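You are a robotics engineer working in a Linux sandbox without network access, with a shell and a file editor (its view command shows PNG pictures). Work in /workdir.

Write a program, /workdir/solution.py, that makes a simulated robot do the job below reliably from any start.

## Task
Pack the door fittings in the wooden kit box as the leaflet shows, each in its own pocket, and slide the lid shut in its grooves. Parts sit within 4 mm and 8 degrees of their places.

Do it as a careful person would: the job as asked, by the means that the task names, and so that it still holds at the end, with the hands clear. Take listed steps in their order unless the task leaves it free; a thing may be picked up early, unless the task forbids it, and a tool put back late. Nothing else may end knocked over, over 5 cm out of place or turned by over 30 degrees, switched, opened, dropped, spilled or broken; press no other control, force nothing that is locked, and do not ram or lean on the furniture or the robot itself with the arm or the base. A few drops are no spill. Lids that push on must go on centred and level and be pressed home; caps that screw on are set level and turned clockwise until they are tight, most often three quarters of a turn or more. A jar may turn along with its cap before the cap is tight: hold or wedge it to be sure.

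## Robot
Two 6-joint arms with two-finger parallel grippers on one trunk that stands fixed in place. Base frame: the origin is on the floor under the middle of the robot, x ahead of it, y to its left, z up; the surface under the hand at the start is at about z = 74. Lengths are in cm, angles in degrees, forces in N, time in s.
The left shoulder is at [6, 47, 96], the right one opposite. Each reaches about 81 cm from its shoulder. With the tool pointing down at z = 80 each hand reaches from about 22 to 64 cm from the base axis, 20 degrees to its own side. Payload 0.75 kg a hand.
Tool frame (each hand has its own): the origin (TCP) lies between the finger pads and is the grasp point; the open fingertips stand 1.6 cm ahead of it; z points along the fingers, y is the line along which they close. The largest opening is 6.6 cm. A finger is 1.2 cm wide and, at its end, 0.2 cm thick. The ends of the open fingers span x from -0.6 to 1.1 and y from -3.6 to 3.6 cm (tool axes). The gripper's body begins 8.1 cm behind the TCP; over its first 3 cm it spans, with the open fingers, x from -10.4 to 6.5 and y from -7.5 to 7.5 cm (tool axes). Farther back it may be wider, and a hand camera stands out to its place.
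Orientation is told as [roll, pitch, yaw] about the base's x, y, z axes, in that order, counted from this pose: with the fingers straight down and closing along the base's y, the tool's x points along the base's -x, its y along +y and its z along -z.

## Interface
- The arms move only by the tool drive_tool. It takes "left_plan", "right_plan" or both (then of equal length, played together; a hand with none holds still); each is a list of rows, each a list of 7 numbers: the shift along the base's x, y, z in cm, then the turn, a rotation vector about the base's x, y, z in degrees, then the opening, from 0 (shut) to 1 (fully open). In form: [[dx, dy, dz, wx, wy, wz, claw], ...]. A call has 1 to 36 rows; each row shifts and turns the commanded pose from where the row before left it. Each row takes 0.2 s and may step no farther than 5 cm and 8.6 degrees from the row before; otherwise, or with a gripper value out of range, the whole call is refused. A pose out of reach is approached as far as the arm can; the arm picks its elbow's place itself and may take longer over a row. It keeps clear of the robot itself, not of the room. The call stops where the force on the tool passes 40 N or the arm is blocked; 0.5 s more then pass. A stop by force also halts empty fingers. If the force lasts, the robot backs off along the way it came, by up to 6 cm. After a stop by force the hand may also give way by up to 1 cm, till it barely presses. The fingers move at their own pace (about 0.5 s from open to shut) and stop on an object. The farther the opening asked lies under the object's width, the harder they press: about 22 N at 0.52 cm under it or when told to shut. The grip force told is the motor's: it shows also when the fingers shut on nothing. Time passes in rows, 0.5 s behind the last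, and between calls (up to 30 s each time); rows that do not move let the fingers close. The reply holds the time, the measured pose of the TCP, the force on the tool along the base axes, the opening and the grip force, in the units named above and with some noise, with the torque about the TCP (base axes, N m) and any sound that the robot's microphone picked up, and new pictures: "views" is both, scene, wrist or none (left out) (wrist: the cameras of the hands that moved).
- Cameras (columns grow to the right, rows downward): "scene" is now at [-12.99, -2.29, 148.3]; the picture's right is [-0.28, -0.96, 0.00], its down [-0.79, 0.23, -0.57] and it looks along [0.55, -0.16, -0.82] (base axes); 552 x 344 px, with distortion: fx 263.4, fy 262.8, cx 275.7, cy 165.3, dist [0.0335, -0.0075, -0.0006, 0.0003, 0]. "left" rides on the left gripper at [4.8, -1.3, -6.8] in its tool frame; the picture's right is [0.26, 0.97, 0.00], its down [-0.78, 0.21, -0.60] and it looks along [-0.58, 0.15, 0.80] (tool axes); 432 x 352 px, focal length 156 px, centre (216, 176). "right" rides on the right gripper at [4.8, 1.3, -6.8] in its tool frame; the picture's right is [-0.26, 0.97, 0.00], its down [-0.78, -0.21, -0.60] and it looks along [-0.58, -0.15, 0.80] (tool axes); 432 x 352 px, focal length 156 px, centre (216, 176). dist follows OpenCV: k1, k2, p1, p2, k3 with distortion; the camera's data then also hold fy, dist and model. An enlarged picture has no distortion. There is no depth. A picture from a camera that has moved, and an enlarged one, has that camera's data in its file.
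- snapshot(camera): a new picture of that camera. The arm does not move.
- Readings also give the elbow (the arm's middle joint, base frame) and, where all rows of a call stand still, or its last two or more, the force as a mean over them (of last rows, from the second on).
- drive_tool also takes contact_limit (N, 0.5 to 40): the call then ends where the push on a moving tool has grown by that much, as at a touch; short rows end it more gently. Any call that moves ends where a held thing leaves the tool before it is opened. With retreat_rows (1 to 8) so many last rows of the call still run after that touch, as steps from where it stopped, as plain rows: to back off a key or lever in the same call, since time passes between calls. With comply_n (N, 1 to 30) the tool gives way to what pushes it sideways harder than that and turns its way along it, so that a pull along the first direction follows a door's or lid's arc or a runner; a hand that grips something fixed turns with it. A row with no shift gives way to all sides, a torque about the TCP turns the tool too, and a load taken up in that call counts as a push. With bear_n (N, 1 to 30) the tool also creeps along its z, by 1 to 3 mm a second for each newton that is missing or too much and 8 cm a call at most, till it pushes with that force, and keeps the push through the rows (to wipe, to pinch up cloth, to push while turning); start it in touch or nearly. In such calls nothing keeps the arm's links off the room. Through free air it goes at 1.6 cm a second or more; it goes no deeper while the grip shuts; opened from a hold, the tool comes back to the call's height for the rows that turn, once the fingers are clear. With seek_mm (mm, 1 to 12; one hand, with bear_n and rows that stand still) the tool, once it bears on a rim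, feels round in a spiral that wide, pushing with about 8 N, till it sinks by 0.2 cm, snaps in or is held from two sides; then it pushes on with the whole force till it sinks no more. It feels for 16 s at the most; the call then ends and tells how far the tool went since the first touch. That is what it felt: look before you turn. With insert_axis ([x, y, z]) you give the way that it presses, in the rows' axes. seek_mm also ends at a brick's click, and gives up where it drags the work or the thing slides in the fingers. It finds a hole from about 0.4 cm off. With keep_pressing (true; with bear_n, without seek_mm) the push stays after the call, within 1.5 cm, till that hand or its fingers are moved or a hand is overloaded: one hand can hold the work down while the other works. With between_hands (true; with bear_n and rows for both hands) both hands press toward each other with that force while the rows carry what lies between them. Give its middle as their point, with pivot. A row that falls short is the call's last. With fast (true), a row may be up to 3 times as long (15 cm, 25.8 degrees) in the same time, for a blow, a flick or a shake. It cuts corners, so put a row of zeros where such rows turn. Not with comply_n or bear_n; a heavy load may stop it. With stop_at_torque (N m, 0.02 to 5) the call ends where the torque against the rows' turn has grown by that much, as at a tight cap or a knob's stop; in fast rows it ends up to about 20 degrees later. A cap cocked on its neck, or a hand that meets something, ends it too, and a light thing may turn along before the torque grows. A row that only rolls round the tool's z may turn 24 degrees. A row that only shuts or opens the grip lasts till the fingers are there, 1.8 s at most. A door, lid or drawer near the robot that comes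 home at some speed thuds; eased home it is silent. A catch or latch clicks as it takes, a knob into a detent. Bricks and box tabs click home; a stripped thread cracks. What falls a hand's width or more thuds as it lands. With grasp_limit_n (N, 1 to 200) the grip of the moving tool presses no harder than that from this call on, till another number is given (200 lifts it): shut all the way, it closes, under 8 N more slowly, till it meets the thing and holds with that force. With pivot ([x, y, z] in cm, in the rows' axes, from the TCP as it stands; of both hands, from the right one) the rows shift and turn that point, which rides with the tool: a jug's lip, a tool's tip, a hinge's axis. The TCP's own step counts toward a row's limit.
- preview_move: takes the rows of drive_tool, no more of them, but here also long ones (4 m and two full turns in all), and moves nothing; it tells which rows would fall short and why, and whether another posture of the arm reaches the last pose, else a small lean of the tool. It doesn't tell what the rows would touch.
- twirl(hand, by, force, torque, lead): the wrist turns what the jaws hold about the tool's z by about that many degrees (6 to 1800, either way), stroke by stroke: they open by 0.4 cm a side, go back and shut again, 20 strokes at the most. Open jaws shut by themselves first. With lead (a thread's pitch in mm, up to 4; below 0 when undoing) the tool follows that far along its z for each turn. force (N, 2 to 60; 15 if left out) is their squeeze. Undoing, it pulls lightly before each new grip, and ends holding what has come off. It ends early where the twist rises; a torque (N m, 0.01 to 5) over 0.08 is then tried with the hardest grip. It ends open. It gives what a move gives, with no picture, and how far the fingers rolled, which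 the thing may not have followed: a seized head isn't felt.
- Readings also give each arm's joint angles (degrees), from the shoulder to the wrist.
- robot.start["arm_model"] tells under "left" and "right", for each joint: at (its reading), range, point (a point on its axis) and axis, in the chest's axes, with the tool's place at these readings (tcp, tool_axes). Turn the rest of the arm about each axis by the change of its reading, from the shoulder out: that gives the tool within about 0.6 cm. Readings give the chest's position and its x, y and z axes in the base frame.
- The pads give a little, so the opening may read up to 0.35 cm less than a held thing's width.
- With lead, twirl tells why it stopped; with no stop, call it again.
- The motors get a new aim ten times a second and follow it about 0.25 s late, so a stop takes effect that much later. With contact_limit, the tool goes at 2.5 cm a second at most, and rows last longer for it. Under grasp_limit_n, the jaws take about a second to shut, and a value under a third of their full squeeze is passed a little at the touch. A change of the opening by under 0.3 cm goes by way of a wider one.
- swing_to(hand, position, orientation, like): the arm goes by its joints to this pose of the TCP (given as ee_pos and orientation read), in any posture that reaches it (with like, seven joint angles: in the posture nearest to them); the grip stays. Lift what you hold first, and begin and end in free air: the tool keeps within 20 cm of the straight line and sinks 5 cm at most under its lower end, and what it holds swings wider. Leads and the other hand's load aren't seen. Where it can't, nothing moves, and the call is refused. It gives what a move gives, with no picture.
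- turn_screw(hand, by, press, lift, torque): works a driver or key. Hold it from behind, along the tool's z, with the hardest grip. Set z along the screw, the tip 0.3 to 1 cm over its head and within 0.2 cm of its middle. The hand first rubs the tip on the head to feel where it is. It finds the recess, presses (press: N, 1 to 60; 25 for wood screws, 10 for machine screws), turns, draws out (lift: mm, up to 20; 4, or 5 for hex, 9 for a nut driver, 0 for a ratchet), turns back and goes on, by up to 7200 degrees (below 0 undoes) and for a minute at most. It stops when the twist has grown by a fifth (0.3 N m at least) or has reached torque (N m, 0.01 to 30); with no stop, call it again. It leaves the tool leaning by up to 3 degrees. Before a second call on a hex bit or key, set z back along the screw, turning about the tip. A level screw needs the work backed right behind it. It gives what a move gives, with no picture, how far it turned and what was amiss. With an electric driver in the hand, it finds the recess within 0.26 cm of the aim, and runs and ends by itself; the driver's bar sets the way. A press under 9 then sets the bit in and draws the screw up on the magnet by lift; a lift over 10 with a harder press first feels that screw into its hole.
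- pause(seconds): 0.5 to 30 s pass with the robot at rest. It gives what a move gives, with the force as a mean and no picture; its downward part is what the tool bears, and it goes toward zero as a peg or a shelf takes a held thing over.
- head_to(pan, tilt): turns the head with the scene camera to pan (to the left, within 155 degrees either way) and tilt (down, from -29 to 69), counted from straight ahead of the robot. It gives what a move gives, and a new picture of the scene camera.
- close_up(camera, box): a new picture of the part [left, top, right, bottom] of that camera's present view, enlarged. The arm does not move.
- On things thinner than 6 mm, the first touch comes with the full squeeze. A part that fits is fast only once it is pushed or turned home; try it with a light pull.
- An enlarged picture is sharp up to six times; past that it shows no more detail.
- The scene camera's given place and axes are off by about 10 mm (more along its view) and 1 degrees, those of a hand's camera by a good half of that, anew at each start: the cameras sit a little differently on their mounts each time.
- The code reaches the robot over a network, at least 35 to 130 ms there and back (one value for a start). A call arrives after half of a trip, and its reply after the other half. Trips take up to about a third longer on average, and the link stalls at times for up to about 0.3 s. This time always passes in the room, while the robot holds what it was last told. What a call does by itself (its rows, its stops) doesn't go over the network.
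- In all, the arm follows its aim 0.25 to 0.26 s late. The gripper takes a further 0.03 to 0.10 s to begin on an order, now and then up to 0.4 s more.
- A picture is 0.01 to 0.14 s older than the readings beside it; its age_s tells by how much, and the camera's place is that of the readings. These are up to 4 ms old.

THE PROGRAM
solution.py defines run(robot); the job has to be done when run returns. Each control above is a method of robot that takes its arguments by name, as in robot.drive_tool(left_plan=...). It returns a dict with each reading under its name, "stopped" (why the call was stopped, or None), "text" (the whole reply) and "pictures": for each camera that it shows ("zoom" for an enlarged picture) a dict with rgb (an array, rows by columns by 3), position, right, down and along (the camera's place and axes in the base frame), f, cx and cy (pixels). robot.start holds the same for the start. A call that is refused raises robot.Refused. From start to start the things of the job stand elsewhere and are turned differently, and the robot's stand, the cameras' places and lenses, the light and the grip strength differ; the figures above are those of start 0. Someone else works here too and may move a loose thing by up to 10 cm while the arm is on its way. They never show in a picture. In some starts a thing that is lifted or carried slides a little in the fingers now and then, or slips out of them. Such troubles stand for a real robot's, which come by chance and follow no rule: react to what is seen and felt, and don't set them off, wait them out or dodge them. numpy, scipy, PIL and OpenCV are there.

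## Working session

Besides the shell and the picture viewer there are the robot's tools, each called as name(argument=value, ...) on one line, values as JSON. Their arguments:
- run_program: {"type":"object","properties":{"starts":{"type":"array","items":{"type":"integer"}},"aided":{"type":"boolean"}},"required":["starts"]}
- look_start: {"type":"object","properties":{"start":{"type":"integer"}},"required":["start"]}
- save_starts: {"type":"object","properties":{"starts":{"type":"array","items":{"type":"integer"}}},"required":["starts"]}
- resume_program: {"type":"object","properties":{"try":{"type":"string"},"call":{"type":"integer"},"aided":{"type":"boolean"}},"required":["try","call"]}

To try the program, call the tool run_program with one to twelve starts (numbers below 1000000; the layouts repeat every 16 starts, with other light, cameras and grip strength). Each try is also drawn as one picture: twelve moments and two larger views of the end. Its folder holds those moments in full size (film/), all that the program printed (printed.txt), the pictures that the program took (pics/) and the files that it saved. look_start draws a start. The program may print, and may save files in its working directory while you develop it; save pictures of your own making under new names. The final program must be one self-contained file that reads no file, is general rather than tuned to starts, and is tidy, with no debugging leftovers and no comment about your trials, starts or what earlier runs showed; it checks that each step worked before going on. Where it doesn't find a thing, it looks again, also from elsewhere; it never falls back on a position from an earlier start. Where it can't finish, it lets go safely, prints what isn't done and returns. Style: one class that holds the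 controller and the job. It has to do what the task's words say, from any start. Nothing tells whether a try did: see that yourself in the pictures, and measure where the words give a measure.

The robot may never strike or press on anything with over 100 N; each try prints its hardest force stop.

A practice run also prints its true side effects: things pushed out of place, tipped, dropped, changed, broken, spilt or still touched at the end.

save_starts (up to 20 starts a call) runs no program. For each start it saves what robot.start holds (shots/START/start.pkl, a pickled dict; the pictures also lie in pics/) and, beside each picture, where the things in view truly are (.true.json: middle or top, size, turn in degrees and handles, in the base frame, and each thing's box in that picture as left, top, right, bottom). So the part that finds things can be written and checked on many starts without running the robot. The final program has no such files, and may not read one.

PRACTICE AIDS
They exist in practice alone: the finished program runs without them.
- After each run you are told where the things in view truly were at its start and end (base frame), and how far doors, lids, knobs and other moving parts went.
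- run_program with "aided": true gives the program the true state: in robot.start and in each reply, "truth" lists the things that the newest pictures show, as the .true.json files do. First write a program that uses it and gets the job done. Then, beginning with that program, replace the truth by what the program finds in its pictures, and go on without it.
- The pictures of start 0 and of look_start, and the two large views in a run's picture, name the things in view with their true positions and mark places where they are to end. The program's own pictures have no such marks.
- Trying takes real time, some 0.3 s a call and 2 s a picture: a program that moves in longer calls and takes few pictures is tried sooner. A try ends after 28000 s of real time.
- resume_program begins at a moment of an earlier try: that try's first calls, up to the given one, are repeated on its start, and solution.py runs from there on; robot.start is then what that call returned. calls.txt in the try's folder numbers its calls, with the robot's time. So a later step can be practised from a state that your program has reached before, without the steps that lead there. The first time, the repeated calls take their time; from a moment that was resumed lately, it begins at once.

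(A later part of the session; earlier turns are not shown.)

```bash
cd /workdir && ls runs/032_start57 runs/032_start57/dbg | head -100 && cat runs/032_start57/out.txt | head -120
```

```text
runs/032_start57:
calls.txt
dbg
film
film.png
out.txt
pics
printed.txt
solution.py

runs/032_start57/dbg:
009_022_box.pkl
009_023_lid.pkl
010_024_box.pkl
010_025_lid.pkl
011_026_box.pkl
011_027_lid.pkl
012_028_box.pkl
012_029_lid.pkl
013_030_box.pkl
013_031_lid.pkl
014_032_box.pkl
014_033_lid.pkl
015_034_box.pkl
015_035_lid.pkl
016_036_fingers.pkl
018_037_box.pkl
018_038_lid.pkl
019_039_box.pkl
019_040_lid.pkl
020_041_box.pkl
020_042_lid.pkl
021_043_box.pkl
021_044_lid.pkl
022_045_box.pkl
022_046_lid.pkl
023_047_box.pkl
023_048_lid.pkl
024_049_box.pkl
024_050_lid.pkl
025_051_fingers.pkl
027_054_box.pkl
028_055_lid.pkl
035_254_lid.pkl
051_275_lid.pkl
051_276_lid.pkl
062_512_lid.pkl
062_513_lid.pkl
072_744_lid.pkl
072_745_lid.pkl
082_973_lid.pkl
082_974_lid.pkl
092_1219_lid.pkl
092_1220_lid.pkl
102_1452_lid.pkl
102_1453_lid.pkl
112_1674_lid.pkl
112_1675_lid.pkl
ck100.pkl
ck110.pkl
ck33.pkl
ck49.pkl
ck60.pkl
ck70.pkl
ck80.pkl
ck90.pkl
log.pkl
over100.pkl
over100.png
over110.pkl
over110.png
over33.pkl
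over33.png
over49.pkl
over49.png
over60.pkl
over60.png
over7.pkl
over7.png
over70.pkl
over70.png
over80.pkl
over80.png
over90.pkl
over90.png
[8 32]   search box lacking 0
[8 32]   search lid lacking 0
[9 42]     fit 009_022_box 0.93 833 [-2.81  3.37 -3.12 -0.86  7.67  6.63]
[9 42]     fit 009_023_lid 0.99 339 [ 0.31  2.5  -0.26 -0.81  8.06  5.41]
[10 45]     fit 010_024_box 0.83 749 [ 0.37 -0.08 -0.38  1.11  1.79  0.67]
[10 45]     fit 010_025_lid 0.97 199 [ 0.62 -0.32  0.12  1.06  1.61  0.66]
[11 49]     fit 011_026_box 0.96 561 [-0.06 -0.17 -0.06 -0.07  0.25 -0.  ]
[11 49]     fit 011_027_lid 0.99 341 [-0.09 -0.1   0.01  0.1   0.14 -0.03]
[12 53]     fit 012_028_box 1.00 281 [ 0.12 -0.04  0.04 -0.07 -0.03  0.1 ]
[12 53]     fit 012_029_lid 0.98 342 [0.14 0.   0.01 0.06 0.03 0.04]
[13 61]     fit 013_030_box 0.95 190 [ 0.14 -0.01  0.04  0.04 -0.06  0.17]
[13 61]     fit 013_031_lid 0.98 232 [ 0.09 -0.1   0.   -0.09  0.13 -0.02]
[14 66]     fit 014_032_box 0.93 841 [ 0.    0.    0.02 -0.02  0.04  0.08]
[14 66]     fit 014_033_lid 1.00 116 [ 0.01 -0.01 -0.04  0.14  0.09  0.05]
[15 69]     fit 015_034_box 0.89 799 [-0.11 -0.03  0.13 -0.06  0.03  0.06]
[15 69]     fit 015_035_lid 0.98 290 [-0.05 -0.01  0.   -0.12  0.01  0.06]
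[16 69]     fit 016_036_fingers 0.93 373 [-0.05  0.01 -0.17 -0.28 -0.05 -0.13]
[18 77]     fit 018_037_box 0.92 829 [-2.38 -2.53  0.08  1.19  0.4  -3.06]
[18 77]     fit 018_038_lid 0.96 246 [-2.63 -1.42  0.38  0.93  0.71 -3.21]
[19 80]     fit 019_039_box 0.86 699 [ 0.07 -0.05  0.04  0.2  -0.19  0.06]
[19 80]     fit 019_040_lid 1.00 187 [-0.02 -0.11  0.1   0.12  0.29  0.01]
[20 85]     fit 020_041_box 0.96 365 [-0.1   0.05  0.05 -0.05 -0.25  0.04]
[20 85]     fit 020_042_lid 1.00 392 [-0.1  -0.02 -0.03 -0.08  0.    0.08]
[21 89]     fit 021_043_box 1.00 274 [-0.14  0.    0.02  0.15  0.1   0.03]
[21 89]     fit 021_044_lid 1.00 350 [-0.1  -0.02  0.04 -0.14 -0.06 -0.02]
[22 97]     fit 022_045_box 0.96 97 [ 0.19 -0.06  0.04 -0.11 -0.25 -0.18]
[22 97]     fit 022_046_lid 1.00 88 [ 0.07 -0.02 -0.05 -0.12 -0.07 -0.02]
[23 102]     fit 023_047_box 0.98 880 [-0.05  0.07 -0.02  0.16  0.13  0.14]
[23 102]     fit 023_048_lid 1.00 225 [-0.08  0.03  0.    0.09  0.32  0.13]
[24 105]     fit 024_049_box 0.87 733 [-0.02 -0.01 -0.03 -0.02  0.01 -0.  ]
[24 105]     fit 024_050_lid 1.00 247 [-0.04 -0.05 -0.01  0.23 -0.07  0.03]
[25 105]     fit 025_051_fingers 0.91 362 [-0.    0.01  0.04  0.32 -0.01  0.39]
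[27 114]     fit 027_054_box 0.97 873 [-0.05  0.    0.08 -0.01 -0.02  0.02]
[28 114]     fit 028_055_lid 0.87 462 [ 0.1   0.01 -0.09  0.02  0.38  0.05]
[33 117]   search box lacking 0
[33 117]   search lid lacking 0
[33 117] stock lid:0.5 box:0.7 spacer:0.9 screw:1.0 spacer:1.0 spacer:1.0 stop:0.4 screw:0.9 disc:0.5 stop:0.7 spacer:1.1 disc:0.6 screw:1.1 pot:0.4 screw:1.4 guide:0.5 lacking []
[33 117] CK 33 room
[33 117]   lid_spot [ 32. -33.] -84 inland 7.8 room 2.2
[35 159]     fit 035_254_lid 0.98 194 [-0.09 -0.05 -0.08 -0.16  0.21  0.11]
[39 166]   settle miss(tool) [ 0.13 -0.03 -0.13] [0.15 0.06 0.25]
[40 167]   grip lid at [37.12  5.22 74.  ] right cost 1.4 tilt 9 final True op 3.3->1.54 held-plan [0.18 0.   0.01 0.   0.45 0.  ]
[41 171]   STOP stopped in row 19 (right hand): the held thing left the tool; the commanded pose is now the measured one
[41 171] TROUBLE stopped in row 19 (right hand): the held thing left the tool; the commanded pose is now the measured one in ['g', 'set_down', 'travel', 'follow']
[49 180]   search box lacking 0
[49 180]   search lid lacking 0
[49 180] stock box:0.7 spacer:0.9 screw:1.0 spacer:1.0 spacer:1.0 stop:0.4 screw:0.9 disc:0.5 stop:0.7 spacer:1.1 disc:0.6 screw:1.1 pot:0.4 screw:1.4 guide:0.5 lid:1.4 lacking []
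[49 180]   recover 
[49 180] stock box:0.7 spacer:0.9 screw:1.0 spacer:1.0 spacer:1.0 stop:0.4 screw:0.9 disc:0.5 stop:0.7 spacer:1.1 disc:0.6 screw:1.1 pot:0.4 screw:1.4 guide:0.5 lid:1.4 lacking []
[49 180] CK 49 room
[49 180]   lid_spot [ 32. -33.] -84 inland 7.8 room 2.2
[51 199]     fit 051_275_lid 0.40 95 [ 0.19 -0.04  0.1  -0.07  0.09  0.4 ]
[51 199]     fit 051_276_lid 0.45 95 [ 0.15  0.37  0.12 -0.74 -0.08  0.91]
[52 202]   STOP stopped in row 10 (right hand): the force on the tool passed its limit at 59 N (the readings are from after the stop); the commanded pose is now the measured one
[52 202] TROUBLE stopped in row 10 (right hand): the force on the tool passed its limit at 59 N (the readings are from after the stop); the commanded pose is now the measured one in ['take', 'g', 'grip', 'follow']
[60 213]   search box lacking 0
[60 213]   search lid lacking 0
[60 213] stock box:0.7 spacer:0.9 screw:1.0 spacer:1.0 spacer:1.0 stop:27.7[ 45.33 -19.86  75.8 ] screw:0.9 disc:0.5 stop:0.7 spacer:1.1 screw:1.1 pot:0.4 screw:1.4 lid:1.4 lacking [('floor guide', 1), ('anti-jump disc', 1)]
[60 213]   recover 
[60 213] stock box:0.7 spacer:0.9 screw:1.0 spacer:1.0 spacer:1.0 stop:27.7[ 45.33 -19.86  75.8 ] screw:0.9 disc:0.5 stop:0.7 spacer:1.1 screw:1.1 pot:0.4 screw:1.4 lid:1.4 lacking [('floor guide', 1), ('anti-jump disc', 1)]
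[60 213] CK 60 room
[60 213]   lid_spot [ 32. -33.] -84 inland 7.8 room 2.2
[62 254]     fit 062_512_lid 0.28 62 [-0.51 -0.23 -0.42  0.48 -0.23  0.78]
[62 254]     fit 062_513_lid 0.30 68 [-0.48 -0.16 -0.01  1.83 -2.35  0.59]
[62 254] TROUBLE the lid is not where it was in ['make_room', 'take', 'examine', 'sight']
[70 265]   search box lacking 0
[70 265]   search lid lacking 0
[70 265] stock box:0.7 spacer:0.9 screw:1.0 spacer:1.0 spacer:1.0 stop:27.7[ 45.33 -19.86  75.8 ] screw:0.9 disc:0.5 stop:0.7 spacer:1.1 screw:1.1 pot:0.4 screw:1.4 lid:1.4 lacking [('floor guide', 1), ('anti-jump disc', 1)]
[70 265]   recover 
[70 265] stock box:0.7 spacer:0.9 screw:1.0 spacer:1.0 spacer:1.0 stop:27.7[ 45.33 -19.86  75.8 ] screw:0.9 disc:0.5 stop:0.7 spacer:1.1 screw:1.1 pot:0.4 screw:1.4 lid:1.4 lacking [('floor guide', 1), ('anti-jump disc', 1)]
[70 265] CK 70 room
[70 265]   lid_spot [ 32. -33.] -84 inland 7.8 room 2.2
[72 306]     fit 072_744_lid 0.28 61 [-0.41 -0.24 -0.67  0.3  -0.43  0.34]
[72 306]     fit 072_745_lid 0.28 62 [-0.38 -0.19 -0.32  0.97 -2.37  0.24]
[72 306] TROUBLE the lid is not where it was in ['make_room', 'take', 'examine', 'sight']
[80 317]   search box lacking 0
[80 317]   search lid lacking 0
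[80 317] stock box:0.7 spacer:0.9 screw:1.0 spacer:1.0 spacer:1.0 stop:27.7[ 45.33 -19.86  75.8 ] screw:0.9 disc:0.5 stop:0.7 spacer:1.1 screw:1.1 pot:0.4 screw:1.4 lid:1.4 lacking [('floor guide', 1), ('anti-jump disc', 1)]
[80 317]   recover 
[80 317] stock box:0.7 spacer:0.9 screw:1.0 spacer:1.0 spacer:1.0 stop:27.7[ 45.33 -19.86  75.8 ] screw:0.9 disc:0.5 stop:0.7 spacer:1.1 screw:1.1 pot:0.4 screw:1.4 lid:1.4 lacking [('floor guide', 1), ('anti-jump disc', 1)]
[80 317] CK 80 room
[80 317]   lid_spot [ 32. -33.] -84 inland 7.8 room 2.2
[82 357]     fit 082_973_lid 0.28 63 [-0.45 -0.18 -0.71  0.25 -0.39  0.34]
[82 357]     fit 082_974_lid 0.28 62 [-0.42 -0.15 -0.37  0.86 -2.28  0.25]
[82 357] TROUBLE the lid is not where it was in ['make_room', 'take', 'examine', 'sight']
[90 368]   search box lacking 0
[90 368]   search lid lacking 0
[90 368] stock box:0.7 spacer:0.9 screw:1.0 spacer:1.0 spacer:1.0 stop:27.7[ 45.33 -19.86  75.8 ] screw:0.9 disc:0.5 stop:0.7 spacer:1.1 screw:1.1 pot:0.4 screw:1.4 lid:1.4 lacking [('floor guide', 1), ('anti-jump disc', 1)]
[90 368]   recover 
[90 368] stock box:0.7 spacer:0.9 screw:1.0 spacer:1.0 spacer:1.0 stop:27.7[ 45.33 -19.86  75.8 ] screw:0.9 disc:0.5 stop:0.7 spacer:1.1 screw:1.1 pot:0.4 screw:1.4 lid:1.4 lacking [('floor guide', 1), ('anti-jump disc', 1)]
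[90 368] CK 90 room
[90 368]   lid_spot [ 32. -33.] -84 inland 7.8 room 2.2
[92 408]     fit 092_1219_lid 0.28 62 [-0.47 -0.19 -0.65  0.34 -0.41  0.4 ]
[92 408]     fit 092_1220_lid 0.29 64 [-0.43 -0.14 -0.23  1.09 -2.73  0.3 ]
[92 408] TROUBLE the lid is not where it was in ['make_room', 'take', 'examine', 'sight']
[100 419]   search box lacking 0
[100 419]   search lid lacking 0
[100 419] stock box:0.7 spacer:0.9 screw:1.0 spacer:1.0 spacer:1.0 stop:27.7[ 45.33 -19.86  75.8 ] screw:0.9 disc:0.5 stop:0.7 spacer:1.1 screw:1.1 pot:0.4 screw:1.4 lid:1.4 lacking [('floor guide', 1), ('anti-jump disc', 1)]
[100 419]   recover 
[100 419] stock box:0.7 spacer:0.9 screw:1.0 spacer:1.0 spacer:1.0 stop:27.7[ 45.33 -19.86  75.8 ] screw:0.9 disc:0.5 stop:0.7 spacer:1.1 screw:1.1 pot:0.4 screw:1.4 lid:1.4 lacking [('floor guide', 1), ('anti-jump disc', 1)]
[100 419] CK 100 room
[100 419]   lid_spot [ 32. -33.] -84 inland 7.8 room 2.2
[102 459]     fit 102_1452_lid 0.28 62 [-0.41 -0.05 -0.77  0.2  -0.49  0.18]
[102 459]     fit 102_1453_lid 0.28 62 [-0.38 -0.02 -0.43  0.63 -2.47  0.13]
[102 459] TROUBLE the lid is not where it was in ['make_room', 'take', 'examine', 'sight']
[110 471]   search box lacking 0
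[110 471]   search lid lacking 0
[110 471] stock box:0.7 spacer:0.9 screw:1.0 spacer:1.0 spacer:1.0 stop:27.7[ 45.33 -19.86  75.8 ] screw:0.9 disc:0.5 stop:0.7 spacer:1.1 screw:1.1 pot:0.4 screw:1.4 lid:1.4 lacking [('floor guide', 1), ('anti-jump disc', 1)]
[110 471]   recover 
[110 471] stock box:0.7 spacer:0.9 screw:1.0 spacer:1.0 spacer:1.0 stop:27.7[ 45.33 -19.86  75.8 ] screw:0.9 disc:0.5 stop:0.7 spacer:1.1 screw:1.1 pot:0.4 screw:1.4 lid:1.4 lacking [('floor guide', 1), ('anti-jump disc', 1)]
[110 471] CK 110 room
[110 471]   lid_spot [ 32. -33.] -84 inland 7.8 room 2.2
[112 510]     fit 112_1674_lid 0.31 62 [-0.4  -0.2  -0.76  0.22 -0.49  0.22]
[112 510]     fit 112_1675_lid 0.31 63 [-0.37 -0.17 -0.41  0.71 -2.5   0.18]
[112 510] TROUBLE the lid is not where it was in ['make_room', 'take', 'examine', 'sight']
[115 521] GAVE UP
[115 521] END real 858 cpu 290 MB 366
```

```bash
cd /workdir && cat src/h_control.py src/i_survey.py
```

```text
# ---------------------------------------------------------------- the controller and the job

class Trouble(Exception):
    """A step did not go as it should."""


def eased(length, pace):
    """The parts of a way that are done after each row, with a gentle start and a gentler end."""
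    done = [0.0]
    while done[-1] < length:
        done.append(done[-1] + min(pace, 0.4 * pace + done[-1], 0.55 * (length - done[-1]) + 0.06 * pace))
    return np.minimum(np.array(done[1:] or [1.0]) / max(length, 1e-9), 1.0)


class KitPacker:
    """Drives the robot through the job."""
    SAFE_Z = TABLE_Z + BOX_TOP + 1.6
    MOST_MISHAPS = 40

    def __init__(self, robot):
        self.robot = robot
        self.left, self.right = self.arms = [Arm(side, robot.start) for side in ('left', 'right')]
        self.panorama = self.whole = self.table = self.clutter = self.picture = None
        self.stand = self.stuck = None
        self.things, self.missed, self.refuted, self.shunned, self.mishaps = [], [], [], [], []
        self.scene_error, self.border, self.upset = np.eye(4), -np.inf, False
        self.setbacks = (Trouble, robot.Refused, ValueError, IndexError, cv2.error)

    def only(self, kind):
        for thing in self.things:
            if thing.kind is kind:
                return thing
        raise Trouble(f'the {kind.name} is not to be seen')

    def other(self, arm):
        return self.right if arm is self.left else self.left

    @property
    def box(self):
        return self.only(BOX)

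    @property
    def lid(self):
        return self.only(LID)

    # ------------------------------------------------------------ moving

    def send(self, arm, aims, look=False, **options):
        """Leads the arm's aim through rows of joints. Returns the robot's last reply."""
        rows, poses = [], arm.forward(np.vstack([arm.aim, aims]))
        for here, there in zip(poses, poses[1:]):
            step = gap(there, here)
            parts = int(max(norm(step[:3]) / 4.95, norm(step[3:]) / 8.5)) + 1
            rows += [[*map(float, step / parts), arm.claw]] * parts
        arm.aim = aims[-1]
        for first in range(0, len(rows), 36):
            views = 'wrist' if look and first + 36 >= len(rows) else 'none'
            reply = self.robot.drive_tool(**{arm.side + '_plan': rows[first:first + 36]}, views=views, **options)
            for each in self.arms:
                each.read(reply)
            if reply['stopped']:
                arm.aim = arm.joints + arm.sag(arm.joints)
                break
        self.picture = reply['pictures'].get(arm.side)
        return reply

    def follow(self, arm, path, free=True, opening=None, **options):
        """Takes the true joints along a path, leading each by its friction.

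        Unless the way is free, something may hold the tool back. The jaws go to a new opening first.
        """
        left_at, ways, aims = arm.joints, np.zeros(6), []
        if opening is not None and abs(opening - 6.6 * arm.claw) > 0.05:
            arm.claw, aims = min(opening / 6.6, 1.0), [arm.aim] * 3
        for joints in path - arm.offsets:
            moving = np.abs(joints - left_at) > STILL
            ways = np.where(moving, np.sign(joints - left_at), ways)
            left_at = np.where(moving, joints, left_at)
            aims.append(joints + arm.sag(joints) + ways * arm.play(joints))
        start = arm.joints
        stopped = self.send(arm, np.array(aims), **options)['stopped']
        if stopped:
            raise Trouble(stopped)
        if free:
            arm.reckon_aim(np.where(np.abs(arm.joints - start) > STILL, ways, 0))

    def shove(self, arm, shift):
        """Carries a move a little further. No joint is led anew, so that none turns back."""
        stopped = self.send(arm, arm.inverse(shifted(arm.forward(arm.aim), shift)[None]))['stopped']
        if stopped:
            raise Trouble(stopped)

    def line(self, arm, goal, pace=3.0, start=None):
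        """True joints along the straight way of the tool to a pose."""
        start = arm.pose if start is None else start
        step = gap(goal, start)
        parts = eased(max(norm(step[:3]), 0.56 * norm(step[3:])), pace)
        return arm.inverse(np.array([arm.raised(nudged(start, part * step), 0) for part in parts]))

    def arc(self, arm, goal, start):
        """True joints along the way on which they all turn evenly and the tool does not dip."""
        ends = arm.inverse(np.array([start, goal]))
        sketch = arm.forward(ends[0] + np.outer(np.linspace(0, 1, 13), ends[1] - ends[0]))
        steps = np.array([gap(b, a) for a, b in zip(sketch, sketch[1:])])
        parts = eased(12 * max(norm(steps[:, :3]).max(), 0.56 * norm(steps[:, 3:]).max()), 4.3)
        poses = arm.forward(ends[0] + np.outer(parts, ends[1] - ends[0]))
        poses[:, 2, 3] = start[2, 3] + parts * (goal[2, 3] - start[2, 3])
        return arm.inverse(np.array([arm.raised(self.aloft(arm, pose), 0) for pose in poses]))

    def aloft(self, arm, pose):
        """A tool pose raised till the hand and its load clear all that stands on the table."""
        height = self.SAFE_Z + (2 if arm.load is not None and not arm.load.kind.small else 0)
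        return shifted(pose, UP * max(height - arm.skin(pose)[:, 2].min(), 0))

    def travel(self, arm, goal, **options):
        """Takes the tool up, over and down to a pose."""
        start, over = self.aloft(arm, arm.pose), self.aloft(arm, goal)
        legs = [self.line(arm, start)] if start[2, 3] > arm.pose[2, 3] + 0.3 else []
        legs.append(self.arc(arm, arm.raised(over, 0), arm.raised(start, 0)))
        if over[2, 3] > goal[2, 3] + 0.01:
            legs.append(self.line(arm, goal, start=over))
        self.follow(arm, np.vstack(legs), **options)

    def settle(self, arm, goal, within):
        """Corrects small misses of a pose, till they are within those given for the tool's axes or it is held up."""
        above = np.inf
        for _ in range(3):
            miss = gap(goal, arm.pose)
            if (np.abs(miss[:3] @ goal[:3, :3]) < within).all() or miss[2] < -0.8:
                return
            if 0.1 < 0.7 * above < -miss[2] or (miss[2] < 0 and arm.force[2] > 13):
                return
            above = -miss[2] if miss[2] < -0.1 else np.inf
            self.follow(arm, self.line(arm, goal, 1.5))

    def set_opening(self, arm, opening):
        """Moves the jaws while the arm pushes in no direction."""
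        arm.claw = float(np.clip(opening / 6.6, 0, 1))
        return self.send(arm, np.array([arm.joints + arm.sag(arm.joints)] * 2))

    def park(self, arm):
        """Takes a hand out of the way, and out of the scene camera's view of the table."""
        place = (20, 48, 106) if arm is self.left else (-4, -86, 103)
        if norm(arm.pose[:3, 3] - place) > 4:
            self.travel(arm, frame(place, tool_axes(heading(place - arm.shoulder))))

    # ------------------------------------------------------------ looking

    def look(self, arm):
        """The hand camera's view, from the picture that came with the last move or from a new one."""
        if self.picture is None:
            self.send(arm, np.array([arm.aim]), look=True)
        picture, self.picture = self.picture, None
        return View(picture, arm.camera)

    def look_closer(self, arm, wide, point, zoom):
        """An enlarged picture around a point of a wide view."""
        half = wide.size / (2 * zoom)
        middle = np.clip(wide.project(point), half, wide.size - half)
        box = [int(round(edge)) for edge in np.r_[middle - half, middle + half]]
        return View(self.robot.close_up(camera=arm.side, box=box)['pictures']['zoom'], wide.pose)

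    def backdrop(self, arm, thing, correction=np.eye(4)):
        """The shapes and poses of all that may hide a thing from a hand camera, or stand behind it."""
        scene = [(other.kind.shape, correction @ other.pose) for other in self.things
                 if other is not thing and other is not arm.load and norm(other.place - thing.place) < 26]
        if arm.load not in (None, thing):
            scene.append((arm.load.kind.shape, arm.pose @ arm.held))
        return scene + [(fingers_shape(arm.opening), arm.pose)]

    def overview(self):
        """A sharp view of the work table, pieced together from enlarged pictures of the scene camera."""
        for arm in self.arms:
            self.park(arm)
        wide = self.panorama = View(self.robot.head_to(pan=-14, tilt=50)['pictures']['scene'])
        pixels = np.clip(wide.project(block(22, 80, -54, 50, TABLE_Z, TABLE_Z + 4)), 0, wide.size)
        (left, top), (right, bottom) = pixels.min(0), pixels.max(0)
        focal, size = 3 * wide.focal[0], 3 * wide.size
        rgb = soft = wide.redrawn(focal, size)
        columns, rows = np.linspace(left, right, 3), np.linspace(top, bottom, 3)
        for x0, x1 in zip(columns, columns[1:]):
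            for y0, y1 in zip(rows, rows[1:]):
                box = np.clip([x0 - 3, y0 - 3, x1 + 3, y1 + 3], 0, np.tile(wide.size, 2))
                reply = self.robot.close_up(camera='scene', box=[int(edge) for edge in box])
                sharp = View(reply['pictures']['zoom'], wide.pose).redrawn(focal, size)
                shown = grown(sharp[..., 0] > 0, -3)
                sharp *= blurred(soft, shown, 30) / (blurred(sharp, shown, 30) + 0.1)
                rgb = np.where(shown[..., None], sharp, rgb)
        return View({'rgb': rgb, 'f': focal, 'cx': size[0] / 2, 'cy': size[1] / 2}, wide.pose @ self.scene_error)

    def watch(self, points):
        """An enlarged view of some points from the scene camera."""
        pose = self.panorama.pose @ self.scene_error
        pixels = self.panorama.project(carry(self.panorama.pose @ inv(pose), points))
        box = np.clip(np.r_[pixels.min(0) - 7, pixels.max(0) + 7], 0, np.tile(self.panorama.size, 2))
        reply = self.robot.close_up(camera='scene', box=[int(edge) for edge in box])
        return View(reply['pictures']['zoom'], pose)

    def surroundings(self, thing):
        """The shapes and poses of all that may hide a thing from the scene camera, or stand behind it."""
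        scene = [(other.kind.shape, other.pose) for other in self.things
                 if other is not thing and norm(other.place - thing.place) < (12 if other.kind.small else 30)]
        return scene + self.left.shapes() + self.right.shapes() + [(PLATFORM, np.eye(4))]

    def measure(self, view, thing, sizes):
        """Corrects a large thing's pose from a view of the scene camera."""
        fit = Fit([view], thing.kind.shape, thing.pose, spread_about(frame(thing.place), thing.pose, sizes),
                  self.surroundings(thing))
        if fit.share < 0.45 or fit.found < 40:
            raise Trouble(f'the {thing.kind.name} is not where it was')
        thing.pose = fit.pose

    def check_unmoved(self, thing):
        """Makes sure with the scene camera that a large thing still stands where it did."""
        pose, corners = thing.pose, thing.corners
        self.measure(self.watch(corners), thing, (0.6, 0.6, 0.1, 0.2, 0.2, 2))
        moved, thing.pose = norm(thing.corners - corners).max(), pose
        if moved > 0.4:
            raise Trouble(f'the {thing.kind.name} has been moved')

    def align(self, view, things):
        """Learns how the scene camera truly sits, from things whose poses the hand cameras have measured."""
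        fits = [Fit([view.around(thing.corners, 60)], thing.kind.shape, seen,
                    spread_about(view.pose, seen, (1, 1, 1.5, 1, 1, 1))) for thing, seen in things]
        floor = np.diag(np.repeat([0.05, 0.1], 3) ** 2)
        weights = [np.linalg.inv(np.linalg.cholesky(4 * np.linalg.inv(fit.information + np.eye(6)) + floor))
                   for fit in fits]

        def misses(error):
            change = view.pose @ inv(nudged(view.pose, error))
            return np.concatenate([error / 1.5] + [weight @ gap(change @ thing.pose, fit.pose)
                                                   for (thing, _), fit, weight in zip(things, fits, weights)])

        error = least_squares(misses, np.zeros(6), loss='soft_l1').x
        self.scene_error = inv(view.pose) @ nudged(view.pose, error)

    def lacking(self, kind):
        wanted = sum(other is kind for other, _ in SEATS) if kind.small else 1
        return wanted - sum(thing.kind is kind for thing in self.things)

    def doubt(self, kind, place):
        """How unlikely a thing is at a place: beyond the yellow line, far back, or where it was sought in vain."""
        beyond = max(self.border - 6 - place[1], 0) + max(place[0] - 72, 0)
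        in_vain = sum(other is kind and norm(spot - place) < 2.5 for other, spot in self.refuted)
        return (0.035 * beyond + 0.17 * in_vain) * kind.small

    def take_stock(self, top, kinds, any_way_up=False):
        """Checks the known things of some kinds against a view, and looks for those that are lacking."""
        for thing in sorted(self.things, key=lambda thing: (thing.kind.small, thing.seat is None)):
            if thing.kind in kinds and thing.seat is None and not top.hides(thing) and not top.confirms(thing):
                self.things.remove(thing)
            elif thing.kind.small <= kinds[0].small:
                top.explain(thing.kind.shape, thing.pose, thing.kind is RACK or any_way_up and thing.kind is BOX)
        for group in [kinds] if kinds[0].small else zip(kinds):
            self.things += top.find([kind for kind in group for _ in range(self.lacking(kind))], self.doubt, any_way_up)
        if not self.lacking(BOX):
            self.move_box(self.box.pose)

    def move_box(self, pose):
        """Takes note of where the box stands. The parts in it go along with it."""
        self.box.pose = flat(*pose[:2, 3], TABLE_Z, yaw_of(pose))
        for thing in self.things:
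            if thing.seat is not None:
                thing.pose = self.box.pose @ thing.seat

    def chart(self):
        """Maps what stands in the hands' way besides the known things."""
        for thing in self.things:
            self.whole.explain(thing.kind.shape, thing.pose)
        self.table = self.whole.with_values(self.whole.table)
        self.clutter = self.whole.with_values(self.whole.heights())
        self.clutter.values[(np.abs(self.clutter.spots()) < (PLATFORM_EDGE, 61.5)).all(-1)] = PLATFORM_TOP

    def survey(self, parts=True, any_way_up=False):
        """Takes stock of the whole table with the scene camera. Returns the view."""
        view = self.overview()
        self.whole = TopView(view, (8, -125), (90, 58), 0.25)
        if self.whole.line.any():
            self.border = np.median(self.whole.points[self.whole.line][:, 1])
        self.take_stock(self.whole, LARGE)
        if parts:
            top = TopView(view, (18, -68), (84, 52), 0.15, self.whole.with_values(self.whole.table))
            self.take_stock(top, SMALL, any_way_up)
        self.chart()
        for kind in (BOX, LID):
            self.search(kind)
        return view

    def search(self, kind, places=None):
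        """Looks down from the hands' cameras, at one place after another, till nothing of a kind is lacking."""
        everywhere = [(50, 38), (40, -6), (58, 20), (58, -30), (36, -42), (33, 22), (58, -4), (58, -50)]
        for place in places or sorted(everywhere, key=lambda place: (place[1] > 10) != (kind in (SCREW, SPACER))):
            if not self.lacking(kind):
                break
            arm = self.left if place[1] > 0 else self.right
            self.park(self.other(arm))
            middle = np.array(place[:2])
            way = unit(middle - arm.shoulder[:2])
            tool = frame((*(middle - 3 * way), 90 if kind.small else 104), tool_axes(heading(way)))
            self.travel(arm, arm.raised(tool, 0), opening=6.6, look=True)
            half, cell = (18, 0.15) if kind.small else (40, 0.25)
            top = TopView(self.look(arm), middle - (half, half + 10), middle + half, cell, self.table)
            top.explain(fingers_shape(arm.opening), arm.pose, margin=60)
            self.take_stock(top, (kind,), True)
            self.chart()
```

```bash
cd /workdir && cat src/j_handling.py
```

```text
    def calibrate(self):
        """Shows the box and the lid to all cameras, the hands' from several sides, to learn the robot's errors."""
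        calibration, self.things, self.scene_error = Calibration(self.arms), [], np.eye(4)
        overview = self.survey(parts=False)
        marks = [(thing, calibration.mark(thing.pose)) for thing in (self.box, self.lid)]
        rough, sighted = {thing: thing.pose for thing, _ in marks}, []
        for arm in self.arms:
            bearing, good = heading(self.lid.place - arm.shoulder), 0
            for ahead, aside, z, turn, lean in ((0, 10, 94, 0, 10), (6, 10, 89, 35, 15), (2, 12, 88, -55, 0),
                                                (4, 10, 87, -125, -10), (-3, 12, 86, 115, 10),
                                                (6, 6, 88, 5, 32), (2, 8, 85, 45, -15)):
                goal = frame((self.lid.place[0] + ahead, aside * arm.sign, z),
                             tool_axes(bearing + arm.sign * turn, lean))
                self.travel(arm, arm.raised(self.aloft(arm, goal), 0), opening=6.6, look=True)
                view, doubt = self.look(arm), (1.0, 0.7, 0.5, 0.3)[min(good, 3)]
                for thing, mark in marks:
                    spread = spread_about(arm.pose, thing.pose, doubt * np.repeat([1.2, 2.5], 3))
                    fit = Fit([view], thing.kind.shape, thing.pose, spread, self.backdrop(arm, thing))
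                    if fit.share > 0.6 and fit.found > 100:
                        calibration.add(arm, mark, fit)
                        sighted.append(thing)
                        good += 1
                if good:
                    calibration.solve()
                    for thing, mark in marks:
                        thing.pose = calibration.place(mark)
            if good < 5:
                raise Trouble(f'the {arm.side} camera does not find the box and the lid')
            view = View(view.picture, arm.camera)
            close = self.look_closer(arm, view, arm.pose[:3, 3], 2)
            fit = Fit([view, close], fingers_shape(arm.opening), arm.pose,
                      spread_about(arm.pose, arm.pose, (0.1, 0.1, 0.15, 0.5, 0.5, 1.0)))
            if fit.share > 0.5:
                calibration.add_fingers(arm, fit)
                calibration.solve()
            self.park(arm)
        for thing, mark in marks:
            thing.pose = calibration.place(mark)
        rough = {thing: pose for thing, pose in rough.items() if sighted.count(thing) > 2}
        self.align(overview, rough.items())
        for thing in rough:
            self.check_unmoved(thing)
        self.survey()

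    # ------------------------------------------------------------ planning

    def ground(self, thing, middle, half=20.0):
        """The heights round a place, leaving one thing out."""
        others = [other for other in self.things if other is not thing and norm(other.place - middle) < half + 25]
        return Ground(others, self.clutter, middle, half)

    def site(self, thing, poses, grip=None, fussy=1.0, half=20.0):
        """What it would cost to hold a thing at these poses: with any grip, or with one arm's present one."""
        kind, poses = thing.kind, np.array(poses)
        ground = self.ground(thing, poses[:, :3, 3].mean(0), half)
        if grip is None:
            return Site(self.arms, poses[:, None] @ kind.turns, kind.grips, kind.widths, ground, fussy)
        return Site([grip], poses[:, None] @ kind.turns, inv(grip.held)[None], np.array([grip.opening]), ground, fussy)

    def elbow_room(self, ignored, barred=()):
        """A chart of the distances from the barred areas and from all things but the ignored ones."""
        taken = np.uint8(self.clutter.values > TABLE_Z + 1)
        for outline in [thing.corners for thing in self.things if thing not in ignored] + list(barred):
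            cells = np.round((outline[:, 1::-1] - self.clutter.low[::-1]) / self.clutter.cell).astype(np.int32)
            cv2.fillConvexPoly(taken, cv2.convexHull(cells), 1)
        return self.clutter.with_values(self.clutter.cell * ndimage.distance_transform_edt(taken == 0))

    def inland(self):
        """A chart of the distances from the table's edge."""
        return self.table.with_values(self.table.cell * ndimage.distance_transform_edt(self.table.values))

    def free_spots(self, thing, room):
        """Spots with room for a part, near either arm or between the two: first roomy ones, then tight ones."""
        spots = room.spots()
        enough = (room.values > min(thing.kind.radius + 1.2, 3.0)) & (spots[..., 1] > -50)
        spots, cramp = spots[enough], np.maximum(6.5 - room.values[enough], 0)
        left, right = (norm(spots - arm.shoulder[:2]) for arm in self.arms)
        chosen = []
        for weight in (2.5, 0.5):
            for reach in (np.abs(left - 45), np.abs(right - 45), np.maximum(left, right),
                          np.maximum(left - 6, right + 6), np.maximum(left + 6, right - 6), left):
                demerit = (reach + weight * cramp + 0.1 * norm(spots - thing.place[:2])
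                           + sum(1000 * (norm(spots - spot) < 3.5) for spot in chosen))
                if len(spots) and demerit.min() < 500:
                    chosen.append(spots[demerit.argmin()])
        return chosen

    def stages(self, thing, barred=(), grip=None):
        """Places on the table where a part can be put down."""
        kind, sites = thing.kind, []
        room = self.table.with_values(np.minimum(self.elbow_room([thing], barred).values, self.inland().values))
        present = max(kind.rests, key=lambda rest: ((rest @ kind.turns)[:, 2, :3] @ thing.pose[2, :3]).max())
        rests = [kind.rests[0]] + ([] if present is kind.rests[0] else [present])
        for x, y in self.free_spots(thing, room):
            poses = [flat(x, y, TABLE_Z, yaw) @ rest for rest in rests
                     for yaw in range(0, 360, 360 if kind.axis == 2 and rest[2, 2] == 1 else 30)]
            poses = [pose for pose in poses if room.at(carry(pose, kind.shape.corners)).min() > 1.0]
            if poses:
                sites.append(self.site(thing, poses, grip))
        return sites

    def plan(self, thing, end, stages=()):
        """The best move. As a last resort the jaws come down askew, and turn the part as they shut."""
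        kind, ground = thing.kind, self.ground(thing, thing.place)
        for skew in (0,) if kind.axis == 2 or not stages else (0, 15, -15, 30, -30):
            poses = nudged(thing.pose, np.r_[np.zeros(5), skew]) @ kind.turns
            start = Site(self.arms, poses[None], kind.grips, kind.widths + abs(skew) / 12, ground, 1.0, self.shunned)
            move = Move(self.arms, kind, start, end, stages)
            move.cost += abs(skew) / 3
            if skew == 0 or move.cost < best.cost:
                best = move
            if best.cost < 20:
                break
        return best

    # ------------------------------------------------------------ handling

    def rested(self, kind, seen):
        """The pose of a thing as it must lie on the table, from one seen with a camera's small errors."""
        for rest in kind.rests:
            for up in (rest @ kind.turns)[:, 2, :3]:
                upright = seen[:3, :3] @ up
                if angle_between(upright, UP) < 3 and abs(seen[2, 3] - TABLE_Z - rest[2, 3]) < 0.45:
                    return frame((*seen[:2, 3], TABLE_Z + rest[2, 3]),
                                 rot(np.degrees(np.cross(upright, UP))) @ seen[:3, :3])
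        return seen

    @staticmethod
    def match(view, kind, guess, spreads, others, lead=0.08):
        """Fits a thing near a guess. A fit with a wider spread is believed only where it has a clear lead."""
        best = None
        for spread in spreads:
            fit = Fit([view], kind.shape, guess, spread, others)
            if best is None or (fit.share > best.share + lead and fit.found > 0.8 * best.found):
                best = fit
            if best.share > 0.93 - lead:
                break
        return best

    def slot_of(self, thing):
        """The pose of a screw in the slot of the screw rest in which it seems to lie, if there is one."""
        for rack in self.things:
            if rack.kind is RACK and thing.kind is SCREW:
                for slot in (rack.pose @ frame((x, -0.15, 2.0)) for x in RACK_SPOTS):
                    if norm(slot[:3, 3] - thing.place) < 1.5 and abs(slot[:3, 1] @ thing.pose[:3, 1]) > 0.97:
                        return slot
        return None

    def sight(self, arm, thing, wide, doubt=1.0, closely=True):
        """Finds a thing in the hand camera's view near where it is thought to be. Returns the pose seen."""
        kind, slot = thing.kind, self.slot_of(thing)
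        closely &= kind.small
        view = self.look_closer(arm, wide, thing.place, 2.2 if kind is SCREW else 3) if closely else wide
        turn = 0.01 if len(kind.yaws(thing.pose, 15)) == 1 else 5 if kind.small else 1
        raised = kind.small and thing.corners[:, 2].min() > TABLE_Z + 0.3
        tilts = (2.5, 10) if raised else (0.5, 4) if kind is LID else (0.5,)
        guesses, fits = [thing.pose], []
        if slot is not None:
            guesses, tilts, turn, doubt = [slot], (0.5,), 2, 0.4
        elif closely and kind in (SCREW, STOP):
            back = thing.pose[:3, 0] * (kind is STOP)
            guesses.append(nudged(thing.pose, np.r_[-back, 180 * (thing.pose[:3, 2] if kind is STOP else UP)]))
        for guess in guesses:
            spreads = [spread_about(frame(thing.place), guess,
                                    (0.5 * doubt, 0.5 * doubt, 0.17 + 0.01 * tilt * max(kind.radius, 4),
                                     tilt, tilt, turn * doubt)) for tilt in tilts]
            fits.append(self.match(view, kind, guess, spreads, self.backdrop(arm, thing), 0.08 if kind.small else 0.2))
        fit = max(fits, key=lambda fit: fit.share + (3 * fit.redness(kind.shape.pieces[-1]) if kind is STOP else 0))
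        if fit.share < 0.4 or fit.found < 25:
            raise Trouble(f'the {kind.name} is not where it was')
        seen = kind.levelled(fit.pose)
        thing.pose = self.rested(kind, seen)
        return seen

    @contextlib.contextmanager
    def or_missing(self, thing):
        """If the steps within fail, the thing has to be looked for anew."""
        try:
            yield
        except Trouble:
            self.refuted.append((thing.kind, thing.place))
            self.miss(thing, thing.place)
            raise

    def miss(self, thing, place):
        self.things = [other for other in self.things if other is not thing]
        self.missed.append((thing.kind, place))

    def sight_neighbours(self, arm, thing, wide):
        """Corrects the poses of the loose things that the fingers will come near."""
        for other in sorted(self.things, key=lambda other: other.kind.small):
            if (other is not thing and other.seat is None and thing.kind.small and other.kind not in (BOX, LID)
                    and norm(other.place - thing.place) < other.kind.radius + 5.5):
                with contextlib.suppress(Trouble):
                    self.sight(arm, other, wide, closely=False)

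    def lookout(self, arm, thing, tool):
        """The pose above a grip, or a little aside, from which the open hand sees a thing without touching anything."""
        ground = self.ground(None, thing.place)
        ways = np.c_[np.vstack([(0, 0), circle(0, 0, 1.4, 8), circle(0, 0, 2.8, 8)]), np.zeros(17)]
        ways[:, 2] = [max(ground.lift(carry(tool, hand_at(6.6)) + way) + 1.2, 4.0) for way in ways]
        return arm.raised(shifted(tool, ways[(ways[:, 2] + 3 * norm(ways[:, :2])).argmin()]), 0)

    def examine(self, arm, thing, tool):
        """Looks at a thing and its neighbours from above a pose of the tool. Returns the pose seen."""
        self.park(self.other(arm))
        self.travel(arm, self.lookout(arm, thing, tool), opening=6.6, look=True)
        wide = self.look(arm)
        self.sight_neighbours(arm, thing, wide)
        with self.or_missing(thing):
            return self.sight(arm, thing, wide)

    def take(self, thing, end, stages=()):
        """Looks at a thing from close by and grips it so that it can go on to the end. Returns the move."""
        move, seen, arm = self.plan(thing, end, stages), None, None
        for _ in range(4):
            if not np.isfinite(move.cost):
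                self.stuck = thing
                raise Trouble(f'there is no way to grip the {thing.kind.name}')
            tool = move.start @ move.grip
            if arm is move.arm and norm(gap(tool, arm.pose)[3:]) < 32 and norm(gap(tool, arm.pose)[:2]) < 4:
                break
            arm = move.arm
            seen = self.examine(arm, thing, tool)
            move = self.plan(thing, end, stages)
        else:
            raise Trouble(f'no steady view of the {thing.kind.name}')
        seen = seen @ inv(thing.pose) @ move.start
        self.shunned.append(move.start @ move.grip)
        with self.or_missing(thing):
            self.grip(arm, thing, seen, move)
        self.shunned.pop()
        return move

    def grip(self, arm, thing, seen, move):
        """Lowers the hand round a thing at the pose seen and shuts it."""
        tool = seen @ move.grip
        spare = move.opening - move.width
        above = shifted(tool, UP * (arm.pose[2, 3] - tool[2, 3]))
        path = np.vstack([self.line(arm, above, 2.0), self.line(arm, tool, 1.5, above)])
        self.follow(arm, path, opening=move.opening)
        self.settle(arm, tool, (0.3, 0.3 * spare, 0.17))
        if arm.pose[2, 3] > tool[2, 3] + 0.45:
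            raise Trouble(f'the fingers do not get round the {thing.kind.name}')
        self.set_opening(arm, 0)
        if not -0.45 < arm.opening - move.width < 0.3:
            raise Trouble(f'the fingers missed the {thing.kind.name}')
        planned = inv(move.grip)
        arm.load, arm.width = thing, arm.opening
        arm.held = nudged(planned, gap(inv(arm.pose) @ seen, planned) * [1, 0, 1, 0, 1, 0])

    def check_grip(self, arm, wide):
        """Measures how the part lies in the fingers."""
        thing = arm.load
        thing.pose, pinch = arm.pose @ arm.held, arm.pose @ frame(PINCH)
        zoom = 1.6 if thing.kind is SCREW else 2.5
        view = wide if thing.kind is LID else self.look_closer(arm, wide, thing.place, zoom)
        spreads = [spread_about(pinch, thing.pose, sizes)
                   for sizes in ((0.06, 0.02, 0.06, 0.3, 1.2, 0.4), (0.5, 0.05, 0.5, 1, 12, 2))]
        fit = self.match(view, thing.kind, thing.pose, spreads, self.backdrop(arm, thing))
        if fit.share > 0.42 and fit.found > 25:
            thing.pose, arm.held = fit.pose, inv(arm.pose) @ fit.pose

    def let_go(self, arm, look=False):
        """Opens the jaws a little and lifts the hand clear of what it held. For a look they then open wide."""
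        thing, arm.load = arm.load, None
        thing.pose = arm.pose @ arm.held
        self.set_opening(arm, arm.opening + SLACK + 0.15)
        self.rise(arm)
        if look:
            arm.claw = 1.0
            self.send(arm, np.array([arm.aim] * 2), look=True)

    def rise(self, arm):
        """Lifts the hand straight up, if need be in a second go."""
        try:
            self.follow(arm, self.line(arm, self.aloft(arm, arm.pose)))
        except Trouble:
            self.follow(arm, self.line(arm, self.aloft(arm, arm.pose)))

    def set_down(self, arm, goal):
        """Carries the load to a pose on the table and leaves it there."""
        thing = arm.load
        self.travel(arm, self.aloft(arm, goal @ inv(arm.held)), look=thing.kind.small)
        if thing.kind.small:
            self.check_grip(arm, self.look(arm))
        tool = goal @ inv(arm.held)
        self.follow(arm, self.line(arm, shifted(tool, -0.25 * UP * thing.kind.small), 2.0), free=False)
        if thing.kind.small and arm.pose[2, 3] > tool[2, 3] + 0.1 and arm.force[2] < 13:
            self.follow(arm, self.line(arm, shifted(tool, -0.5 * UP), 1.0), free=False)
        self.let_go(arm)
        thing.pose = self.rested(thing.kind, thing.pose)

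    def move_aside(self, thing, barred=()):
        """Puts a part down elsewhere on the table, outside the barred areas."""
        ends = self.stages(thing, barred)
        if not ends:
            raise Trouble(f'there is no room for the {thing.kind.name}')
        move = self.take(thing, min(ends, key=lambda end: self.plan(thing, end).cost + 2 * end.costs.min()))
        self.set_down(move.arm, move.goal)

    def plan_drag(self, arm, thing):
        """The tool's pose with its tip on top of a part, and the way along which it can draw it into the open."""
        ground, corners = self.ground(thing, thing.place), thing.corners
        own = Ground([thing], self.clutter.with_values(0 * self.clutter.values), thing.place, 5)
        ways = np.c_[np.vstack([circle(0, 0, length, 12) for length in (2.5, 4.5)]), np.zeros(24)]
        demerits = []
        for way in ways:
            heights = ground.grown[1][ground.cells(corners + np.multiply.outer((0.25, 0.5, 0.75, 1), way)[:, None])]
            demerits.append(100 * np.maximum(heights - corners[:, 2].min() - 0.3, 0).mean()
                            + min(self.site(thing, [shifted(thing.pose, way)], half=18).costs.min(), 25)
                            + 0.5 * norm(thing.place + way - arm.shoulder)
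                            + 100 * (self.inland().at(thing.place + way) < thing.kind.radius + 1))
        tips = [thing.place + along * thing.pose[:3, 1] for along in ((0, -2, 2) if thing.kind is SCREW else (0,))]
        bearing = heading(thing.place - arm.shoulder)
        postures = [tool_axes(bearing + turn, lean) for turn in range(0, 360, 15)
                    for lean in (-52, -43, -34, -18, 0, 18, 34, 43, 52)]
        tools = np.array([frame(tip * [1, 1, 0] + UP * own.grown[1][own.cells(tip)] - axes @ (PINCH + 0.2 * UP), axes)
                          for tip in tips for axes in postures])
        places = np.array([[frame(way)] for way in np.vstack([np.zeros(3), ways])])
        costs = Site([arm], places, tools, np.full(len(tools), -SLACK), ground).costs[0]
        costs = costs[0] + costs[1:] + np.array(demerits)[:, None]
        if not np.isfinite(costs.min()):
            raise Trouble(f'there is no way to touch the {thing.kind.name}')
        way, tool = np.unravel_index(costs.argmin(), costs.shape)
        return tools[tool], ways[way]

    def drag(self, arm, thing):
        """Draws a part a little way, with the fingertips on top of it."""
        with self.or_missing(thing):
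            tool, way = self.plan_drag(arm, thing)
        self.travel(arm, self.lookout(arm, thing, tool), opening=0.0)
        self.follow(arm, self.line(arm, shifted(tool, 0.3 * UP), 1.5))
        self.settle(arm, shifted(tool, 0.3 * UP), (0.15, 0.15, 0.2))
        down = shifted(tool, -0.3 * UP)
        self.miss(thing, thing.place + way)
        self.follow(arm, np.vstack([self.line(arm, down, 0.6), self.line(arm, shifted(down, way), 0.6, down)]),
                    free=False)
        self.rise(arm)

    def free_up(self, thing):
        """Takes a close look at a part that cannot be gripped. Then takes a neighbour away, or draws the part out."""
        arm = min(self.arms, key=lambda arm: norm(thing.place - arm.shoulder))
        way = (thing.place - arm.shoulder)[:2]
        self.examine(arm, thing, frame(thing.place, tool_axes(heading(way), np.clip(2.5 * (norm(way) - 54), 0, 40))))
        thing.snags += 1
        if thing.snags == 1 and np.isfinite(self.site(thing, [thing.pose]).costs.min()):
            return None
        loose = [other for other in self.things if other is not thing and other.kind.small and other.seat is None]
        for distance, other in sorted(((norm(thing.corners[:, None] - other.corners).min(), other) for other in loose),
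                                      key=lambda pair: pair[0]):
            if distance < 3 and np.isfinite(self.site(other, [other.pose]).costs.min()):
                return self.move_aside(other, [thing.place + block(-6, 6, -6, 6, 0, 1)])
        return self.drag(arm, thing)

    def free_hand(self, arm):
        """After a mishap: puts down what the hand still holds, and lifts it clear."""
        thing = arm.load
        if thing is not None:
            thing.pose = arm.pose @ arm.held
            aside, depth, rise = self.nose() if thing.kind is LID else np.zeros(3)
            if thing.kind is BOX or thing.seat is not None and (depth > 10 or arm.opening < 0.5 * arm.width):
                return self.let_go(arm)
        if thing is not None and arm.opening < 0.5 * arm.width:
            arm.load = None
            self.miss(thing, arm.pose[:3, 3])
        elif thing is not None:
            within = abs(aside) < 1.5 and 0 < depth < 11 and rise < 2
            clear = shifted(arm.pose, -(depth + 1) * self.box.pose[:3, 1] * within)
            self.follow(arm, np.vstack([self.line(arm, clear, 1.2),
                                        self.line(arm, self.aloft(arm, clear), start=clear)]))
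            thing.pose, thing.seat, thing.snags = arm.pose @ arm.held, None, thing.snags + 1
            sites = (self.stages(thing, grip=arm) if thing.kind.small else
                     [self.site(thing, [self.lid_spot(self.box.corners)], arm, half=32)])
            if not sites:
                raise Trouble(f'there is no room for the {thing.kind.name}')
            site = min(sites, key=lambda site: site.costs.min())
            self.set_down(arm, site.pose(0, site.costs[0, :, 0].argmin(), 0))
        elif arm.claw == 0:
            self.set_opening(arm, arm.opening + SLACK)
        self.rise(arm)

    def recover(self):
        """Frees the hands and takes stock anew, first where something has gone missing."""
        for arm in self.arms:
            self.free_hand(arm)
        stuck, self.stuck = self.stuck, None
        if stuck in self.things and stuck.kind.small:
            self.free_up(stuck)
        while self.missed:
            kind, place = self.missed.pop()
            if kind.small:
                self.search(kind, [place])
        self.survey(any_way_up=True)
        self.upset = False

    def persist(self, step, *details):
        """Does a step, and after each mishap recovers and does it again. Tells whether it was done."""
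        for _ in range(min(8, self.MOST_MISHAPS - len(self.mishaps))):
            try:
                if self.upset:
                    self.recover()
                step(*details)
                return True
            except self.setbacks as trouble:
                self.mishaps.append(str(trouble))
                self.upset = True
        return False
```

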